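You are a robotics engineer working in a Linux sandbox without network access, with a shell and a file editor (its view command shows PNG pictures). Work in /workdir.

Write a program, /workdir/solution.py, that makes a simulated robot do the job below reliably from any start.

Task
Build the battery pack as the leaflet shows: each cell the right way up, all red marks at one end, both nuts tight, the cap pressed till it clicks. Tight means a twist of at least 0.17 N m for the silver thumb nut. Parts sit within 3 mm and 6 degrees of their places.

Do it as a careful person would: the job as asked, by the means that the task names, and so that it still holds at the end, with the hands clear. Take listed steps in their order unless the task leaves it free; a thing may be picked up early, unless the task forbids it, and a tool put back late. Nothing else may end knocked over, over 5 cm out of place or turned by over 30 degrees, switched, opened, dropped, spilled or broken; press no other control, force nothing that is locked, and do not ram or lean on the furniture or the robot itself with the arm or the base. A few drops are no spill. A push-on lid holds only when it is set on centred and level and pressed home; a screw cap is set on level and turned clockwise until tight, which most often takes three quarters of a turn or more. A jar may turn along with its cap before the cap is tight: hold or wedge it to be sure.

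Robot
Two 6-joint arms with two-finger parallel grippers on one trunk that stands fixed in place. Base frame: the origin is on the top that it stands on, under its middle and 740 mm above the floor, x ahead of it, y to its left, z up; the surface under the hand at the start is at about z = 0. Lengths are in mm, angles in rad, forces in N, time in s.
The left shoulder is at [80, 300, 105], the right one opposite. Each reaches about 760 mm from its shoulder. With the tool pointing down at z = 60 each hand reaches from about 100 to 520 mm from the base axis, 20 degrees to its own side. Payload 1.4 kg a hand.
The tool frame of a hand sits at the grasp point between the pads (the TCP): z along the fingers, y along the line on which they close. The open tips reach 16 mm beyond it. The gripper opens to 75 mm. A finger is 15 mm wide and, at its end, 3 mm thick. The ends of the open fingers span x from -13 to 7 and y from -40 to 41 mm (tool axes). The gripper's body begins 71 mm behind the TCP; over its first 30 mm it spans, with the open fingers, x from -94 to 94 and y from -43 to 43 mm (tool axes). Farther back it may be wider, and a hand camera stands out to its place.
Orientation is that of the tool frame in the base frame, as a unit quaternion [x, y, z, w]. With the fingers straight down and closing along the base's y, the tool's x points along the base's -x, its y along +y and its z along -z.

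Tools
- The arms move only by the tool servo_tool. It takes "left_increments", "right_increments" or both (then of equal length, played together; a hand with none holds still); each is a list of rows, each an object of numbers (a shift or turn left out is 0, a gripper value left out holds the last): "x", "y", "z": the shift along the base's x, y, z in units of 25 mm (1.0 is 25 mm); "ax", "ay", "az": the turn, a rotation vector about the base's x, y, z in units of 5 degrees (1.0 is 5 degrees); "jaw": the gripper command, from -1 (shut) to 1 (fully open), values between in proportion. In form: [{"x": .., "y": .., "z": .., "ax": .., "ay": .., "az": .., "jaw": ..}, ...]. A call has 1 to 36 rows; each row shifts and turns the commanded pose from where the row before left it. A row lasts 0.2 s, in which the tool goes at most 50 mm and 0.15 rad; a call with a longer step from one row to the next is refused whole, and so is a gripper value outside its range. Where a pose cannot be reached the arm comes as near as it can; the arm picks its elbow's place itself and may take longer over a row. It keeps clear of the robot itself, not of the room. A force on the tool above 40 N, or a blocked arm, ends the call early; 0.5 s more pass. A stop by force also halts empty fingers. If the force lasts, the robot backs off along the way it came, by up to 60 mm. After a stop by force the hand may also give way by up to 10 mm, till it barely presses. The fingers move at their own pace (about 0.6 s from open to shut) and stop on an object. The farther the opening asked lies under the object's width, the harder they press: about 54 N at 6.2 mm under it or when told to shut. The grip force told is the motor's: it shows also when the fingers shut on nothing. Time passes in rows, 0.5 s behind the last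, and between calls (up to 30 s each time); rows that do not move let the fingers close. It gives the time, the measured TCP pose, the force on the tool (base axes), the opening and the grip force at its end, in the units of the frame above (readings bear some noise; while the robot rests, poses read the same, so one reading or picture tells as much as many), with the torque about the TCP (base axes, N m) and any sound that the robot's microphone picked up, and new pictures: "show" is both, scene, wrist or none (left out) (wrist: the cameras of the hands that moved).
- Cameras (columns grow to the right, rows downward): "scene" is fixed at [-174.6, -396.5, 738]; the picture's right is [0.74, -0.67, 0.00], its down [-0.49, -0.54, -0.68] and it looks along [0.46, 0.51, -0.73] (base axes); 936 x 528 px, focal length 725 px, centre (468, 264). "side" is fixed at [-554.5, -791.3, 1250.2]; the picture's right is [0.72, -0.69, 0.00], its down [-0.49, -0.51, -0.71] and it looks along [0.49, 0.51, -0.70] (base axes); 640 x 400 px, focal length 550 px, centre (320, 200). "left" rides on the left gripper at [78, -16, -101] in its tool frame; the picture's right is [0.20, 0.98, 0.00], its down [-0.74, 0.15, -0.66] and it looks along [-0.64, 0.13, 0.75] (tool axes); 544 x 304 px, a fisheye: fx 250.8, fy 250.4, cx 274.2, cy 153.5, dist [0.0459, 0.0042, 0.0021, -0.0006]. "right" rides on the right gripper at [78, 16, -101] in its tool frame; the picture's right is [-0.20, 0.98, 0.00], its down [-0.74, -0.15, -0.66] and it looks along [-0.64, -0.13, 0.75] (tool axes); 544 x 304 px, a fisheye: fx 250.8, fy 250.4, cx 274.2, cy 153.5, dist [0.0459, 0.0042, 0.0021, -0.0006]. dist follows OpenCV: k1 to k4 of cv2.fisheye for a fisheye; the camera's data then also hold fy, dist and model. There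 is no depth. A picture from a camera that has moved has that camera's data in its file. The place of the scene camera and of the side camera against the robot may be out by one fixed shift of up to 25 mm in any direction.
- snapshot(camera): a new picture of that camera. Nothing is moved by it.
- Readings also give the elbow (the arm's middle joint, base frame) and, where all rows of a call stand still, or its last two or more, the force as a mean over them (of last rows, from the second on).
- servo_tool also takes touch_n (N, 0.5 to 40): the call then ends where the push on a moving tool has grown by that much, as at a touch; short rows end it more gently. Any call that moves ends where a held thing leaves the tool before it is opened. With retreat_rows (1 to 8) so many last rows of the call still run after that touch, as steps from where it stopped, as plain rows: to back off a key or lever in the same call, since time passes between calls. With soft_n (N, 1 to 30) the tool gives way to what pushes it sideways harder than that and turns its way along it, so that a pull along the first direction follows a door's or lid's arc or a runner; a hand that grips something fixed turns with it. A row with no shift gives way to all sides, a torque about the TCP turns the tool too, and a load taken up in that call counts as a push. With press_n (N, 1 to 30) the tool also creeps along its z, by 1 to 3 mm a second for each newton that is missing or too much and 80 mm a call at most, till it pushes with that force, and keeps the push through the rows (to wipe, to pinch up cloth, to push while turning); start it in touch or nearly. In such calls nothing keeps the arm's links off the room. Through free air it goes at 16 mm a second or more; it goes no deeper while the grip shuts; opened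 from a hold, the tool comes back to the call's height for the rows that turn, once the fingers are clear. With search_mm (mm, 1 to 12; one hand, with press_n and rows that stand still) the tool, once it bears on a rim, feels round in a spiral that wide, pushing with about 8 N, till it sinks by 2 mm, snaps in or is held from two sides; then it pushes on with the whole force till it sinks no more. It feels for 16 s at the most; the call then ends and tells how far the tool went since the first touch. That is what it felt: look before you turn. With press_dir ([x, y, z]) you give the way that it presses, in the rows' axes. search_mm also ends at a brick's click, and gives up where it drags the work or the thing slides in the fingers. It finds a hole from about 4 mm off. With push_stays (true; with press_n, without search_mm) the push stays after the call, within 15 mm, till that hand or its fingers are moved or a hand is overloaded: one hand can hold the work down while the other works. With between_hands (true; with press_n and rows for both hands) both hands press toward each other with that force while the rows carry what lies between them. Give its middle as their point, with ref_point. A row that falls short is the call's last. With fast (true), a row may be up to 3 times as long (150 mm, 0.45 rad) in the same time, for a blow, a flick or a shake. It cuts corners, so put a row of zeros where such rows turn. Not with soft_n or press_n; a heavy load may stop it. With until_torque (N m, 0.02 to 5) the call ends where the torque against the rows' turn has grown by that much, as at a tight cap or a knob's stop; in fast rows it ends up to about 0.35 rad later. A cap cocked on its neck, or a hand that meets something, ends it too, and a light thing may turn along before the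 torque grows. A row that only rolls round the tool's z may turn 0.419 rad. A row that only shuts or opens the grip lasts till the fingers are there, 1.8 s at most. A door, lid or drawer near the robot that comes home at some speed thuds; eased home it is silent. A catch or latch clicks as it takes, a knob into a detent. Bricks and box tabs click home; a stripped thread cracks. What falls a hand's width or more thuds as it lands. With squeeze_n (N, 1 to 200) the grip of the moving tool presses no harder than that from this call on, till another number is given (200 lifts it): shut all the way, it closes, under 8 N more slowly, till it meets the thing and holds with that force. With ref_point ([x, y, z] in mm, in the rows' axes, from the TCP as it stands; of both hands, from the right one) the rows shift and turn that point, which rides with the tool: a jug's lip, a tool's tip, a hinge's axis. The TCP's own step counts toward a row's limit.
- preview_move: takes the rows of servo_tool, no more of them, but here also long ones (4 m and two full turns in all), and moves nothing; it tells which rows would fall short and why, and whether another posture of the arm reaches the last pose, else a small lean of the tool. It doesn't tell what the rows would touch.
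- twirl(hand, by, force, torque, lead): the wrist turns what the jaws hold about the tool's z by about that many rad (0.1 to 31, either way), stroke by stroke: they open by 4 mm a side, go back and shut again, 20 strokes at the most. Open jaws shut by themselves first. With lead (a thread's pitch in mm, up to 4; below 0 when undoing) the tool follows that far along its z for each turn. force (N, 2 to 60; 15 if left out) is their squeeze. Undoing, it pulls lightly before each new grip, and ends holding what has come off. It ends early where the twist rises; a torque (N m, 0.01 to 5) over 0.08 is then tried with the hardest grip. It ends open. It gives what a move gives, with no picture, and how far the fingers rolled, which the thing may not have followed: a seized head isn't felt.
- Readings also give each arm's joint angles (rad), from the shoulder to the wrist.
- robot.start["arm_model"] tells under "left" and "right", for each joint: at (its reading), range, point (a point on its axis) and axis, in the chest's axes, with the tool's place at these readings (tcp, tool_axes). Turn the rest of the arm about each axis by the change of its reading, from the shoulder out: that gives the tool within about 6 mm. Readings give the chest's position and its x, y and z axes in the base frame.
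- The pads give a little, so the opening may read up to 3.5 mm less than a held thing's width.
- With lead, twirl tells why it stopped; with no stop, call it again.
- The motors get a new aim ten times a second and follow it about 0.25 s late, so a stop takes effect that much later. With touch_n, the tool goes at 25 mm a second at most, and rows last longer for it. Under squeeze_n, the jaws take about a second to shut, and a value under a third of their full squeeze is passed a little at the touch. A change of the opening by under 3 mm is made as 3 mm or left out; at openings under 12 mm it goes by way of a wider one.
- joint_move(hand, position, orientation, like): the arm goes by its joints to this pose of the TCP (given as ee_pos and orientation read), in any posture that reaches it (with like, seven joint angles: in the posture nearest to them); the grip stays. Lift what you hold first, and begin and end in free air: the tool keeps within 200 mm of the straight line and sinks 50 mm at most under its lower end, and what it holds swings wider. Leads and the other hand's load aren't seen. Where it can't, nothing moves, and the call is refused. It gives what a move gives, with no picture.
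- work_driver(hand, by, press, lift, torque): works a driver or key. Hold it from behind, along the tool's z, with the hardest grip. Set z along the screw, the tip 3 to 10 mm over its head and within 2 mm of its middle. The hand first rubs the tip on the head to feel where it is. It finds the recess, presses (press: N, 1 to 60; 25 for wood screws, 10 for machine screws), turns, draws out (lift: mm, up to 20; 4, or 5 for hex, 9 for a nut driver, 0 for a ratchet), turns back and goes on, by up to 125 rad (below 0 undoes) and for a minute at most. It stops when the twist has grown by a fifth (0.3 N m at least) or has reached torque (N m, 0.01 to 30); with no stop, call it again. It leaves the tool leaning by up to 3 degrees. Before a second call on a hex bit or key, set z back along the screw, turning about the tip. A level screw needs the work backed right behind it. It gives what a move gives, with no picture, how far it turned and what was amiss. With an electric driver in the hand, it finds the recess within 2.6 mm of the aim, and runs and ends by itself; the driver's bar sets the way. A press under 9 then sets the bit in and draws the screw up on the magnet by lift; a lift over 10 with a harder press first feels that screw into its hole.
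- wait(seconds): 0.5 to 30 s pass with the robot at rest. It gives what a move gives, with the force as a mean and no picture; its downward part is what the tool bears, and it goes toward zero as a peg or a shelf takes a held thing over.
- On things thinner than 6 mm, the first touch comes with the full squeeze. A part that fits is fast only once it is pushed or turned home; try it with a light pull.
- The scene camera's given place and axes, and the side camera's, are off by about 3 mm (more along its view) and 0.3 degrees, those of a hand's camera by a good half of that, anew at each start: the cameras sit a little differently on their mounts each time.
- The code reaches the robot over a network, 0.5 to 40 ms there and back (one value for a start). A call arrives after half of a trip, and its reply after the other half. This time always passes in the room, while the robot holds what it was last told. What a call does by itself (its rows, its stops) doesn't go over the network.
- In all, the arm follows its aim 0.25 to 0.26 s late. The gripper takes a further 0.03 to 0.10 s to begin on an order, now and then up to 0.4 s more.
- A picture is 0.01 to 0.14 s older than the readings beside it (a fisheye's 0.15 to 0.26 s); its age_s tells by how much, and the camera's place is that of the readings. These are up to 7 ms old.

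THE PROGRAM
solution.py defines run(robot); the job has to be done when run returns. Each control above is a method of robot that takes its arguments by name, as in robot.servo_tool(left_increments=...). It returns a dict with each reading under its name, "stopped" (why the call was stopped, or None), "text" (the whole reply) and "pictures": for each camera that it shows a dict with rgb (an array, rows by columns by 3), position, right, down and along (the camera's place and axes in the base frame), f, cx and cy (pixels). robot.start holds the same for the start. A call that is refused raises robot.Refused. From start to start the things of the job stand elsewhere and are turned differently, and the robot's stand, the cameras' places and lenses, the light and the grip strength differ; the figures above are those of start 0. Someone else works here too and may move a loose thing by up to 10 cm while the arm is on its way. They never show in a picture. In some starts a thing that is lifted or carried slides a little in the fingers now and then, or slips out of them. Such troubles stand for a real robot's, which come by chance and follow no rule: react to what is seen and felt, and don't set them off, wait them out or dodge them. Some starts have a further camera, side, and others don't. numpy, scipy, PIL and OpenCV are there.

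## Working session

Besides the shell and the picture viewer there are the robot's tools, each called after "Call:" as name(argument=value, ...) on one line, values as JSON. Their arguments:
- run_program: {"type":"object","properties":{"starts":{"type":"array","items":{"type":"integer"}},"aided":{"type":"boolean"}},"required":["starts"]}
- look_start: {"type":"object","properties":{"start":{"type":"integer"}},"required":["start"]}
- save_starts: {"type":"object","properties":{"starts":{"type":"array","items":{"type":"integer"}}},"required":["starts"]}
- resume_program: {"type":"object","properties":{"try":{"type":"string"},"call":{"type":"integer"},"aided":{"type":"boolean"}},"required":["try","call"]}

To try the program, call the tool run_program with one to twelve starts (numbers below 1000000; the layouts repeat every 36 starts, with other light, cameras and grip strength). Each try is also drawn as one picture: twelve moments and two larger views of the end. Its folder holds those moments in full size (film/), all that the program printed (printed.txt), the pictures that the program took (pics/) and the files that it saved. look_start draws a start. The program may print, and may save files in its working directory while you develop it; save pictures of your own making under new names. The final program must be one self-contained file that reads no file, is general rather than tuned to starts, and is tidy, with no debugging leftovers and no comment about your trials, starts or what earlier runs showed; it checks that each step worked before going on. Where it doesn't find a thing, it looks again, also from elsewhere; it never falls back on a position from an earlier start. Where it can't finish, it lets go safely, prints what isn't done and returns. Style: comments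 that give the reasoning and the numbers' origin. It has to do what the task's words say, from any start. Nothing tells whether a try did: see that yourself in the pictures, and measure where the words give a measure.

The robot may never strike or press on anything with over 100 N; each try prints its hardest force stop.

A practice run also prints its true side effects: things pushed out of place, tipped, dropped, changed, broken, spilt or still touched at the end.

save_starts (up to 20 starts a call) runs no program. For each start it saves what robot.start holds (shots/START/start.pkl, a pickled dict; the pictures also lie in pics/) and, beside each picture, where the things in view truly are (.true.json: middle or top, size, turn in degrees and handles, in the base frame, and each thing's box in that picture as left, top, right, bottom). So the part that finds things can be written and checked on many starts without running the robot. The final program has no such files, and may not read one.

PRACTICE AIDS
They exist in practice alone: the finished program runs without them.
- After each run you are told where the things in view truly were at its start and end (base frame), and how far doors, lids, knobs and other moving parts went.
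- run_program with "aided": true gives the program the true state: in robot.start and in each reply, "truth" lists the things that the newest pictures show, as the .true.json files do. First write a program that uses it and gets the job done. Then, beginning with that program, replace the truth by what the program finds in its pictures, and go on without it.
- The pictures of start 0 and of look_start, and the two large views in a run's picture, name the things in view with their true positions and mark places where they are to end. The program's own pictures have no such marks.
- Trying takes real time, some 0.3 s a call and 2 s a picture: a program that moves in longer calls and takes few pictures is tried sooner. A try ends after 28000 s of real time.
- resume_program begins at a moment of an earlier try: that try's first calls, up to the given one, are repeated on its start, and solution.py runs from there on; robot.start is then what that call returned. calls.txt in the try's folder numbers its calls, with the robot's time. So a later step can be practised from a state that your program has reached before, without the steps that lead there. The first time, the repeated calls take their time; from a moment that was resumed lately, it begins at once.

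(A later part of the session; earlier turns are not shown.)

```bash
cd /workdir && wc -l src/* && cat src/85_handle.py
```

```text
   194 src/10_geometry.py
    81 src/20_solids.py
   143 src/30_views.py
   226 src/35_shapes.py
   125 src/40_fit.py
   196 src/45_belief.py
   272 src/50_survey.py
   280 src/60_motion.py
   186 src/70_scene.py
   200 src/80_plan.py
   249 src/85_handle.py
   214 src/87_table.py
   122 src/88_fasten.py
    78 src/90_job.py
  2566 total
# ---------------------------------------------------------------- handling

FLEX = 0.4          # mm that the links give under a light push, unseen by the motors


class Handler(Scene):
    """Takes parts and sets them into the case."""

    spoilt = None       # a part whose grip has proved no good

    def ways(self, place, case=None):
        """The ways in, as poses of the part: where it is let go, where it enters, and above."""
        case = self.belief.where(self.case) if case is None else case
        heights = (place.release, (place.release + place.above) / 2, place.above)
        return np.array([[case @ place.pose(z) @ S for z in heights] for S in likenesses(place.kind)])

    def park(self, hand):
        if np.abs(self.belief.joints[hand] - parked(hand)).max() > 0.1:
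            self.travel(hand, parked(hand))

    def withdraw(self, hand, by, up=EZ):
        """Draws the hand back in the plane of its fingers, as far as the joints allow."""
        roll = self.belief.joints[hand][5]
        tool = self.belief.where(hand) @ turn(z=np.clip(roll, Q_LOW[5] + 0.07, Q_HIGH[5] - 0.07) - roll)
        goals = [backed(tool, part * by, hand, up) for part in (1, 0.8, 0.6, 0.4, 0.2)]
        self.glide(hand, next((M for M in goals if joint_room(ik(M, hand)) > 0), goals[-1]), 60)

    def close_in(self, hand, thing, grip, up=EZ):
        """Brings the open fingers round a thing, looking at it on the way. Returns how far short they stay."""
        def goal(by):
            return backed(self.belief.where(thing) @ grip.tool, by, hand, up)

        def sight():
            if not self.see(hand, thing)[0]:
                self.glide(hand, goal(30))
                if not self.see(hand, thing, need=0.34)[0]:     # a glare lowers a fit to this; bare table gives 0 to 0.2
                    raise self.lose(thing, f"the {thing.kind} is not where it was")

        self.travel(hand, goal(LIFT), grip.open)
        sight()
        M = self.belief.where(thing)
        if thing.parent is None and thing.kind not in ("cell", "panel") and abs(M[2, 3]) < 2.5 and tilt(M) < 5 * DEG:
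            self.belief.rest(thing, 0, 0.3, 0.3)
        self.glide(hand, goal(20))
        sight()
        self.glide(hand, goal(3), 40)
        self.settle(hand, goal(0))
        note('grip miss', np.round(log(inv(goal(0)) @ self.belief.where(hand))[:3], 1))
        return -(inv(goal(0)) @ self.belief.where(hand))[2, 3]

    def take(self, hand, thing, grip, up=EZ):
        belief, giver = self.belief, thing.parent
        # The table stops the fingers 2 mm short at most. Shut on a tray's edge, they would drag the tray.
        if self.close_in(hand, thing, grip, up) > (3.5 if thing.kind in SLABS else 5.5) and not giver:
            raise Wedged(thing)
        self.shut(hand, thing, grip)
        if giver:
            self.jaws(giver, self.grasps[giver] + 22)
            self.withdraw(giver, LIFT, -belief.where(giver)[:3, 2])
        else:
            self.withdraw(hand, LIFT)
        self.see(hand, thing)

    def hand_over(self, giver, end, ways):
        """Holds a part out between the arms, and the other hand takes it by its top (1) or its other end (-1)."""
        thing, taker, free = self.held(giver), OTHER[giver], end * EZ
        choices = END_GRIPS[end] if thing.kind == "cell" else GRIPS[thing.kind]
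        shows = np.tile(np.eye(4), (6000, 1, 1))
        shows[:, :3, :3] = Rotation.random(len(shows), random_state=RNG).as_matrix()
        shows[:, :3, 3] = RNG.uniform((230, -120, 190), (400, 120, 300), (len(shows), 3))
        costs = np.maximum(*(strain(shows @ inv(thing.pose) @ shift(z=-by), giver) for by in (0, LIFT)))
        costs -= SIDE[taker] * (shows[:, 1, :3] @ free)
        tools, room = np.array([grip.tool for grip in choices]), Room(self, giver)
        for i in np.nonzero(costs < -0.3)[0]:
            both = np.maximum(strain(shows[i] @ tools, taker), strain(shows[i] @ shift(*LIFT * free) @ tools, taker))
            costs[i] += np.sort(both)[len(both) // 5] - 10
        best = (np.inf,)
        for i in np.argsort(costs)[:8]:
            q, up = ik(shows[i] @ inv(thing.pose), giver), shows[i, :3, :3] @ free
            if costs[i] < np.inf and room.clearance(q, self.width(giver) + 22, self.load(giver)) > 12:
                cost, grip = Planner(self, taker, thing, q).carry(choices, shows[i], ways, best[0], up)
                best = (cost, q, grip, up) if grip else best
        if best[0] == np.inf:
            raise Stuck("the hands cannot meet")
        _, q, grip, up = best
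        note('show', fk(q, giver)[:3, 3].round(), up.round(1), round(best[0], 2))
        self.travel(giver, q)
        self.see(giver, thing)
        self.take(taker, thing, grip, up)
        self.park(giver)

    def plan(self, place, things):
        """The best of some parts for a place: cost, hand, part and grip."""
        ways, need, best, serves = self.ways(place), -1 if place.flipped else 1, (np.inf, None, None, None), {}
        for thing, hand in itertools.product(things, HANDS):
            M, planner = self.belief.where(thing), Planner(self, hand, thing)
            plans = [(0, grips_on(thing.kind, M), ways if M[2, 2] > 0.7 else None)]
            if thing.kind == "cell":
                lying, upper = abs(M[2, 2]) < 0.7, int(np.sign(M[2, 2]))
                serves = serves or {h: Planner(self, h, thing).serves(END_GRIPS[need], ways) for h in HANDS}
                plans = [(0, END_GRIPS[need], ways)] if upper == need and not lying else []
                # Each hand-over changes the hand and the end that is held. Standing cells are kept for
                # the places that need none.
                for end, choices in (SIDE_GRIPS if lying else {upper: END_GRIPS[upper]}).items():
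                    plans.append((4 * (lying != place.flipped)
                                  + (8 + serves[hand] if end == need else 4 + serves[OTHER[hand]]), choices, None))
            for extra, choices, onward in plans:
                cost, grip = planner.carry(choices, M, onward, best[0] - extra)
                best = (cost + extra, hand, thing, grip) if grip else best
        return best

    def shut(self, hand, thing, grip):
        belief, before = self.belief, self.belief.where(hand)
        edgewise = thing.kind == "panel" and grip.width > 10       # it would buckle under the full squeeze
        width = self.grasps[hand] = self.jaws(hand, 0, squeeze_n=6 if edgewise else 200)
        note('width', width, 'of', grip.width)
        if not grip.width - 4.5 < width < grip.width + 2.5:
            words = f"the fingers missed the {thing.kind}"
            raise self.lose(thing, words) if thing.parent is None and self.failures else Stuck(words)
        # The pads centre and align the part; along them it stays about where it was.
        pads = grip.tool @ shift(z=TIP - 4)
        crept = adjoint(grip.tool) @ log(inv(before) @ belief.where(hand))
        belief.grasp(thing, hand, spread_at(pads, 0.4, 3, 0.4, 6, 1.5, 6) + 0.4 * np.outer(crept, crept))
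        self.spoilt = None
        off = log(inv(shift(z=TIP - 4)) @ thing.pose @ pads)
        J = np.zeros((6, len(belief.cov)))
        J[:, thing.slot] = adjoint(inv(pads))
        belief.learn(J[1::2], -off[1::2], (0.25, 1.2 * DEG, 1.2 * DEG))

    def miss(self, thing, goal):
        """How far a part is from a pose in the case, in the case's axes."""
        now = inv(self.belief.where(self.case)) @ self.belief.where(thing)
        return np.r_[(now - goal)[:3, 3], rotvec(now @ inv(goal))]

    def lower(self, hand, place, z, slack=1.8):
        """Lowers the held part to a height, with a light push. False if it is caught above it."""
        def above():
            return self.miss(self.held(hand), place.pose(z))[2]

        self.play({hand: self.line(hand, shift(z=-above() - 2) @ self.aims[hand], 25)})
        note('lower', z, self.miss(self.held(hand), place.pose(z))[:3].round(1))
        return above() < slack

    def goes_in(self, hand, place):
        depths = [*np.arange(place.entry - 5, place.release + 3, -12), place.release]
        # A large part's height in the hand is unsure by up to 3 mm. That is allowed for once it is well in.
        return all(self.lower(hand, place, z, 4 if z < place.entry - 15 else 1.8) for z in depths)

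    def way_in(self, hand, place):
        """The number of the best way in for the part as it is held, or None."""
        thing = self.held(hand)
        return Planner(self, hand, thing).put_down(Grip(inv(thing.pose), self.width(hand), 0, 0), self.ways(place))[1]

    def approach(self, hand, place):
        """Brings the held part over its place, after a look at the pack. Returns the tool's pose as a
        function of the part's height, and how the part is turned."""
        belief, thing, way = self.belief, self.held(hand), self.way_in(hand, place)
        if way is None:
            raise Stuck(f"the {thing.kind} cannot be brought to its place in this grip")
        turned = likenesses(place.kind)[way]

        def goal(z):
            return belief.where(self.case) @ place.pose(z) @ turned @ inv(thing.pose)

        # A frame, board or cover in the hand hides the pack, so that is looked at from beside it.
        sides = [shift(z=abs(y) / 7) @ goal(max(place.above, 110) if y else place.above) @ shift(y=y * SIDE[hand])
                 for y in (0, 65, -65)[place.kind in SLABS:]]
        for M in sides:
            if strain(M, hand) < np.inf and Room(self, hand).clearance(ik(M, hand), self.width(hand), self.load(hand)) > -1:
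                self.travel(hand, M)
                if self.see(hand, self.case, thing)[0]:
                    break
        else:
            raise Lost("the case is not where it was")
        if np.linalg.norm((goal(place.above) - belief.where(hand))[:3, 3]) > 12:
            self.travel(hand, goal(place.above))
        return goal, turned

    def feel_rim(self, hand, place, goal):
        """Sight cannot tell a shallow hole from its rim, so the part is first set on the rim on purpose.
        A nut's place is surest across the pads, and the others' rims are broadest across the case."""
        belief, thing = self.belief, self.held(hand)
        across = belief.where(hand if place.kind == "nut" else self.case)[:2, 1]
        for by, depth in ((5, 4), (-5, 4), (5, 8)):
            self.glide(hand, shift(*by * across) @ goal(place.entry + 4), 40)
            self.see(hand, self.case, thing)
            self.settle(hand, shift(*by * across) @ goal(place.entry + 4), 1.2, 3, 0)
            touched = not self.lower(hand, place, place.entry - depth, 0)
            if touched:
                belief.touch(thing, self.case, place.entry - FLEX)
                note('touch', self.miss(thing, place.pose(place.entry))[:3].round(1))
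            self.glide(hand, shift(z=6 if touched else depth + 4) @ belief.where(hand), 40)
            if touched:
                return
        raise Stuck(f"the {thing.kind} touches nothing at its place")

    def enter(self, hand, place, goal):
        """The joints slip by about a millimetre at a time, more than some parts have room for. One that is caught
        on a rim is lifted and tried again, each time where the hole is likeliest after the tries so far."""
        thing, hover = self.held(hand), place.entry + 4
        reach = 0 if place.kind in ("cell", "nut") else thing.shape.corners[:, :2].max()
        offsets = grid(*[np.arange(-4, 4.1, 0.25)] * 2)
        odds, jammed, shallow = 1 / (2 + (offsets ** 2).sum(1)) ** 2, 0, place.entry - place.seat < 11
        if shallow:
            self.feel_rim(hand, place, goal)
        for k in range(24):
            aside = shift(*self.belief.where(self.case)[:2, :2] @ offsets[odds.argmax()])
            self.glide(hand, aside @ goal(hover), 40)
            shifted = abs(self.width(hand) - self.grasps[hand]) > 2.5
            if k % 3 == 0 or jammed or shifted:
                self.settle(hand, aside @ goal(hover), 1.2, 4, reach)
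                if not self.see(hand, self.case, thing)[1] and shifted or jammed > 2:
                    break
            self.settle(hand, aside @ goal(hover), 0.7, 6, reach)
            note('hover', self.miss(thing, place.pose(hover))[:3].round(1))
            if self.goes_in(hand, place):
                return
            miss = self.miss(thing, place.pose(place.entry))
            jammed += miss[2] < -3
            if shallow and miss[2] > 1.2:       # nothing stands above the rim, so the first touch was too low
                self.belief.touch(thing, self.case, place.entry - FLEX)
            odds *= 1 - 0.75 * np.exp(-((offsets - miss[:2]) ** 2).sum(1) / 0.8)
            self.glide(hand, shift(z=max(4 - miss[2], 3)) @ self.belief.where(hand), 40)
        self.spoilt = thing
        raise Stuck(f"the {thing.kind} does not go in")

    def release(self, hand, place, turned):
        """Lets go, and looks whether the part sits in its place. If not, it counts as loose again."""
        belief, thing = self.belief, self.held(hand)
        seat = place.pose(place.release if place.kind == "nut" else place.seat) @ turned
        self.jaws(hand, self.grasps[hand] + 9)
        belief.reset(thing, self.case, seat, spread(1, 1, 2, 4, 4, 2))
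        shown = False
        for by in (30, 25, 25):
            if not shown:
                self.withdraw(hand, by)
                shown = self.see(hand, self.case, thing)[1]
        miss = self.miss(thing, seat)
        note('seated', shown, miss[:3].round(1), (miss[3:] / DEG).round(1))
        if not shown or np.linalg.norm(miss[:2]) > 2.7 or abs(miss[2]) > 2.7 or np.linalg.norm(miss[3:5]) > 5 * DEG:
            belief.hand_to(thing, None, spread(1, 1, 1, 2, 2, 2))
            raise Stuck(f"the {thing.kind} does not sit in its place")
        belief.reset(thing, self.case, seat, spread(0.25, 0.25, 0.5, 0.3, 0.3, 0.2))
        thing.place = place

    def insert(self, hand, place):
        goal, turned = self.approach(hand, place)
        self.enter(hand, place, goal)
        self.release(hand, place, turned)
```

```bash
cd /workdir && cat src/87_table.py src/90_job.py
```

```text
# ------------------------------------------------------ moving things about

SITES = range(166, 400, 12), range(-132, 133, 12), range(0, 360, 15)      # x, y and heading of the pack
FEET = np.array([(-40, 0)] + [arm_base(hand)[:2] for hand in HANDS])        # the robot's own parts


class Mover(Handler):
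    """Sets things down elsewhere on the table, and gets the part for a place into a hand."""

    def spots(self, thing, xs, ys, headings, but=()):
        """Poses on the bare table that leave room round a thing, and a price for having little."""
        free, own = self.bare.copy(), self.belief.family(thing)
        outlines = [(t, carry(self.belief.where(t), t.shape.corners)) for t in self.belief.things if t not in own]
        for other, corners in outlines + list(self.raised.items()):
            if other not in but:
                fill(free, corners, 0)
        room = cv2.distanceTransform(free, cv2.DIST_L2, 5) * CELL
        poses = np.array([shift(x, y) for x, y in grid(xs, ys)])[:, None] @ [turn(z=a * DEG) for a in headings]
        poses, low, high = poses.reshape(-1, 4, 4), thing.shape.corners.min(0), thing.shape.corners.max(0)
        plan = grid(np.linspace(low[0], high[0], 11), np.linspace(low[1], high[1], 5), (0,), (1,))
        cells = ((poses @ plan.T)[:, :2].transpose(0, 2, 1) - MAP_XY[0, 0]) / CELL
        margins = sample(room, cells[..., ::-1]).min(1)
        return poses[margins > 9], 3 * ramp(margins[margins > 9], 45, 9) ** 2

    def plan_move(self, thing, choices, poses, prices, bound=np.inf):
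        """The cheapest way, under a bound, to get a thing to one of some poses on the table: hand, grip and pose."""
        best = bound, None, None, None
        for hand in () if not len(poses) else [thing.parent] if thing.parent else HANDS:
            planner, M = Planner(self, hand, thing), self.belief.where(thing)
            cost, grip = 0, Grip(inv(thing.pose), self.width(hand), 0, 0)
            far = np.linalg.norm(poses[:, :2, 3] - arm_base(hand)[:2], axis=1)
            few = np.argsort(prices + (strain(poses @ grip.tool, hand) if thing.parent else 20 * ramp(far, 440, 520)))[:400]
            ways = np.stack([shift(z=z) @ poses[few] for z in (1, 16, LIFT)], 1)
            if not thing.parent:
                cost, grip = planner.carry(choices, M, ways, best[0], prices=prices[few])
            way = planner.put_down(grip, ways, prices=prices[few])[1] if grip else None
            best = best if way is None else (cost, hand, grip, poses[few[way]])
        note('relocate', thing.kind, best[1], round(best[0], 2), best[2] and best[2].tool[:3, 3].round())
        return best[1:]

    def relocate(self, thing, poses, prices, bound=np.inf):
        """Carries a thing to the best of some poses on the table. False if there is no way."""
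        hand, grip, spot = self.plan_move(thing, grips_on(thing.kind, self.belief.where(thing)), poses, prices, bound)
        if grip:
            self.park(OTHER[hand])
            if not thing.parent:
                self.take(hand, thing, grip)
            self.set_down(hand, spot)
        return grip is not None

    def shove(self, slab):
        """Drags a slab a short way to where it has more room, with the fingertips pressed on it at a few newtons."""
        M, steps, press = self.belief.where(slab), np.arange(-78, 79, 6), shift(z=-7)
        poses, prices = self.spots(slab, M[0, 3] + steps, M[1, 3] + steps, [heading(M) / DEG], [slab])
        moved = np.linalg.norm((poses - M)[:, :2, 3], axis=1)
        hand, grip, spot = self.plan_move(slab, PRESSES[slab.kind], poses, prices + moved / 30 + 6 * ramp(moved, 20, 8))
        if grip:
            self.close_in(hand, slab, grip)
            note('shove', (spot - M)[:3, 3].round())
            self.glide(hand, press @ self.belief.where(hand), 20)
            self.glide(hand, press @ spot @ grip.tool, 25)
            for _ in range(3):      # the arm gives, so the aim moves on by what is missing
                lag = np.clip((spot @ grip.tool - self.belief.where(hand))[:2, 3], -10, 10)
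                self.play({hand: self.line(hand, shift(*lag) @ self.aims[hand], 25)})
            self.withdraw(hand, LIFT)

    def set_down(self, hand, M):
        belief, thing = self.belief, self.held(hand)
        note('set down', M[:3, 3], round(heading(M) / DEG))
        self.travel(hand, shift(z=LIFT) @ M @ inv(thing.pose))
        self.see(hand, thing)
        self.glide(hand, shift(z=12) @ M @ inv(thing.pose), 50)
        self.glide(hand, shift(z=-1.5) @ M @ inv(thing.pose), 20)
        note('height', belief.where(thing)[2, 3].round(1))
        self.jaws(hand, self.grasps[hand] + 12)
        belief.hand_to(thing, None, spread(2.5, 2.5, 3, 3, 3, 2))
        belief.rest(thing, M[2, 3], 0.2, 0.1)
        self.laid.append(M[:2, 3])
        self.withdraw(hand, LIFT)
        self.see(hand, thing)

    def put_aside(self, thing, site=None):
        """Sets a part down well clear of the pack, or of its future site, where it can later be put in from."""
        site = self.belief.where(self.case) if site is None else site
        poses, prices = self.spots(thing, range(100, 461, 20), range(-400, 601, 20), range(0, 360, 30))
        moved = np.linalg.norm((poses - self.belief.where(thing))[:, :2, 3], axis=1)
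        room = footprint_gap(site, poses[:, None, :2, 3]) - thing.shape.solids[0].radius
        prices += 3 * ramp(np.linalg.norm(poses[:, None, :2, 3] - FEET, axis=2), 220, 130).sum(1)
        prices += moved / 300 + 6 * ramp(moved, 130, 40) * (thing.parent is None) + 12 * ramp(room, 70, 0) ** 2
        taken = [t.place for t in self.seated()]
        ways = self.ways(next(p for p in PLACES if p.kind == thing.kind and p not in taken), site)
        onward = np.full(len(poses), 6.0)
        for hand, grip in itertools.product(HANDS, GRIPS[thing.kind]):
            cost = grip.cost + strain(ways @ grip.tool, hand).max(1).min()
            if cost < onward.min() + 0.7:
                onward = np.minimum(onward, cost + strain(poses @ grip.tool, hand))
        return self.relocate(thing, poses, prices + onward)

    def shut_in(self, thing, site):
        """Whether a part would be hard to get at with the pack built at a site, all else being gone."""
        belief, M = self.belief, self.belief.where(thing)
        if footprint_gap(site, M[None, :2, 3]) > 130:
            return False
        real, costs = (belief.things, self.ground), []
        belief.things, self.ground = [thing], self.ground.copy()
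        for top in (0, 66 if thing.kind in ("cell", "panel") else STUD_TOP):
            fill(self.ground, carry(site, SHAPES["case"].corners), top)
            costs.append(min(Planner(self, hand, thing).carry(grips_on(thing.kind, M), M)[0] for hand in HANDS))
        belief.things, self.ground = real
        return costs[1] > costs[0] + 3

    def site_case(self):
        """Moves the case to a site that suits the arms better, after the flat parts that would be in its way."""
        if self.case.parent is None and self.failures > 3:      # a poor site may still do
            return
        if self.case.parent is None:
            now, things = site_cost(self.belief.where(self.case)), self.loose()
            flat = [t for t in things if t.kind not in ("cell", "panel")]
            poses, prices = self.spots(self.case, *SITES, flat)
            gaps = np.array([footprint_gap(poses, carry(self.belief.where(t), t.shape.skin[::13])) for t in things])
            needs = np.array([[30.0 * (t in flat)] for t in things])       # how much room each part needs
            dues = np.array([6 if t not in flat else 3.5 if t in self.raised else 2 if t.kind in SLABS else 0.8
                             for t in things])
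            prices += site_cost(poses)
            for _ in range(12):
                totals = prices + dues @ (gaps < needs)
                note('site', round(now, 1), len(prices) and round(totals.min(), 1))
                if not (totals < now - 1).any():
                    return
                best = totals.argmin()
                site = poses[best]
                cramped = [i for i, t in enumerate(things) if gaps[i, best] >= needs[i] and self.shut_in(t, site)]
                if not cramped:
                    break
                needs[cramped, 0] = gaps[cramped, best] + 10
            for thing, close in zip(things, gaps[:, best] < needs[:, 0]):
                upper = self.uppermost(thing)
                if close and thing in flat and self.put_aside(upper, site) and upper in self.raised:
                    self.survey()
                    return self.site_case()
        poses, prices = self.spots(self.case, *SITES)
        if self.case.parent is None:
            prices += 4 * ramp(np.linalg.norm(poses[:, :2, 3] - site[:2, 3], axis=1), 0, 60)
        self.relocate(self.case, poses, prices + site_cost(poses), np.inf if self.case.parent else now + 2)

    def make_room(self, thing):
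        """Moves a flat neighbour, or else the pack, away from a part that no hand can get at."""
        at = self.belief.where(thing)[None, :2, 3]
        gaps = {t: np.linalg.norm(carry(self.belief.where(t), t.shape.skin)[:, :2] - at, axis=1).min()
                for t in self.loose() if t is not thing and t.kind not in ("cell", "panel")}
        if self.shut_in(thing, self.belief.where(self.case)) and not self.astray(thing):
            poses, prices = self.spots(self.case, *SITES)
            if self.relocate(self.case, poses, prices + site_cost(poses) + 20 * ramp(footprint_gap(poses, at), 130, 30)):
                return True
        return any(self.put_aside(t) for t in sorted(gaps, key=gaps.get) if gaps[t] < 60)

    def uppermost(self, thing):
        """The part itself, or the one that lies on it."""
        points = carry(self.belief.where(thing), thing.shape.skin) + 3 * EZ
        for other in self.loose():
            over = [(self.belief.where(other), solid) for solid in other.shape.solids]
            if (other is not thing and other.kind not in ("cell", "panel")
                    and hidden(points[0] + 3000 * EZ, points, over, -1).mean() > 0.01):
                return other
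        return thing

    def seek(self, kind):
        """Looks round for a kind of part. If none shows, a slab that may hide one is moved: first those that lie
        raised, then any that still lie as they were found, since a few millimetres of height are hard to see."""
        self.survey()
        if not self.loose(kind):
            slabs = [t for t in self.loose() if t in self.raised or t.kind in SLABS and self.missing[kind]
                     and all(np.linalg.norm(at - t.pose[:2, 3]) > 25 for at in self.laid)]
            slabs.sort(key=lambda t: -SLABS.index(t.kind))
            if not any(self.put_aside(self.uppermost(t)) for t in slabs):
                self.missing[kind] += 1
            if self.missing[kind] > 4:
                raise Stuck(f"no {kind} is to be seen")

    def fetch(self, place):
        """Takes a part for a place, or does what has to be done before that."""
        things = self.loose(place.kind)
        if not things:
            return self.seek(place.kind)
        things = [t for t in things if self.astray(t)] or things
        cost, hand, thing, grip = self.plan(place, [t for t in things if self.uppermost(t) is t])
        if grip:
            note('plan', place.kind, hand, round(cost, 2), 'pitch', round(np.arccos(np.clip(-grip.tool[2, 2], -1, 1)) / DEG), grip.tool[:3, 3].round())
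            self.park(OTHER[hand])
            self.take(hand, thing, grip)
        elif not (place.kind not in ("cell", "panel") and any(self.put_aside(self.uppermost(t)) for t in things)
                  or self.failures and any(map(self.make_room, things))):
            raise Wedged(self.uppermost(things[0]))

    def bring(self, place):
        """Gets a part for a place into a hand, in a grip that it can be put in with. Returns that hand."""
        for _ in range(9):
            hand = next(filter(self.held, HANDS), None)
            thing = self.held(hand) if hand else None
            fit = thing and thing.kind == place.kind and thing is not self.spoilt and self.way_in(hand, place) is not None
            if thing is None:
                self.fetch(place)
            elif thing.kind == "cell":
                end, need = int(np.sign(inv(thing.pose)[2, 3])), -1 if place.flipped else 1
                if end == need and abs(thing.pose[2, 2]) > 0.7 and fit:
                    return hand
                self.hand_over(hand, -end, self.ways(place) if -end == need else None)
            elif fit:
                return hand
            elif thing.pose[2, 2] > -0.6:       # it was found fallen over, and is not held from above
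                self.hand_over(hand, 1, None if self.failures > 2 else self.ways(place))
            elif not self.put_aside(thing):
                break
        raise Stuck(f"no {place.kind} could be brought")
# --------------------------------------------------------------------- job

TRIES = 6           # for each step


class Job(Fastener):
    def fit(self, place):
        self.insert(self.bring(place), place)

    def steps(self):
        """Words and deeds, in the leaflet's order. One nut alone would lever the cover up as it is tightened,
        so the first is only run near the cover and is tightened last."""
        *parts, first, second, cap = PLACES
        fits = {place: (f"put in the {place.kind} at x {place.x}, y {place.y} of the case", self.fit, place)
                for place in PLACES}
        return ([("find the parts", self.survey), ("set the case between the arms", self.site_case)]
                + [fits[place] for place in parts]
                + [fits[first], ("run the first nut down", self.run_down, first, False),
                   fits[second], ("tighten the second nut", self.run_down, second, True),
                   ("tighten the first nut", self.run_down, first, True), fits[cap]])

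    def back_off(self):
        """Frees the hands from wherever a failure left them, one that holds something last. A part in a hand
        stays there."""
        for hand in sorted(HANDS, key=lambda h: (self.held(h) is not None, self.width(h))):
            tool = self.belief.where(hand)
            if self.held(hand) is None and np.abs(self.belief.joints[hand] - parked(hand)).max() > 0.1:
                self.jaws(hand, self.width(hand) + 12)
                self.withdraw(hand, LIFT, EZ if tool[2, 3] < 170 else -tool[:3, 2])
            elif tool[2, 3] < 170:
                self.withdraw(hand, LIFT)
            self.park(hand)

    def attempt(self, deed, *arguments):
        """Does a step. After a failure it backs off, looks round if something was lost, and tries again."""
        trouble, lost = None, False
        for self.failures in range(TRIES):
            try:
                if trouble:
                    self.back_off()
                if isinstance(trouble, Wedged) and trouble.thing.kind in SLABS and not any(map(self.held, HANDS)):
                    self.shove(trouble.thing)
                if lost and deed != self.survey:
                    self.survey()
                lost = False
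                return deed(*arguments)
            except Stuck as failure:
                trouble, lost = failure, lost or isinstance(failure, Lost)
                note('FAILED', failure)
                print(f"{self.reply['t']:.0f} s: {failure}")
        raise trouble

    def finish(self):
        """Sets down whatever is still held and draws both hands clear."""
        self.back_off()
        for hand in filter(self.held, HANDS):
            thing = self.held(hand)
            poses, prices = self.spots(thing, range(100, 461, 20), range(-400, 401, 20), range(0, 360, 30))
            if thing.kind == "cell":
                poses = poses @ shift(z=CELL_HALF) @ (FLIP if inv(thing.pose)[2, 3] < 0 else np.eye(4))
            self.relocate(thing, poses, prices)
            self.park(hand)


def run(robot):
    job = Job(robot)
    steps = job.steps()
    try:
        while steps:
            job.attempt(*steps[0][1:])
            del steps[0]
        print("The pack is built.")
    except Stuck as failure:
        print(f"Stopped, as {failure}. Not done:", *(words for words, *_ in steps), sep="\n  ")
    try:
        job.attempt(job.finish)
    except Stuck as failure:
        print(f"The hands could not be drawn clear, as {failure}.")
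```

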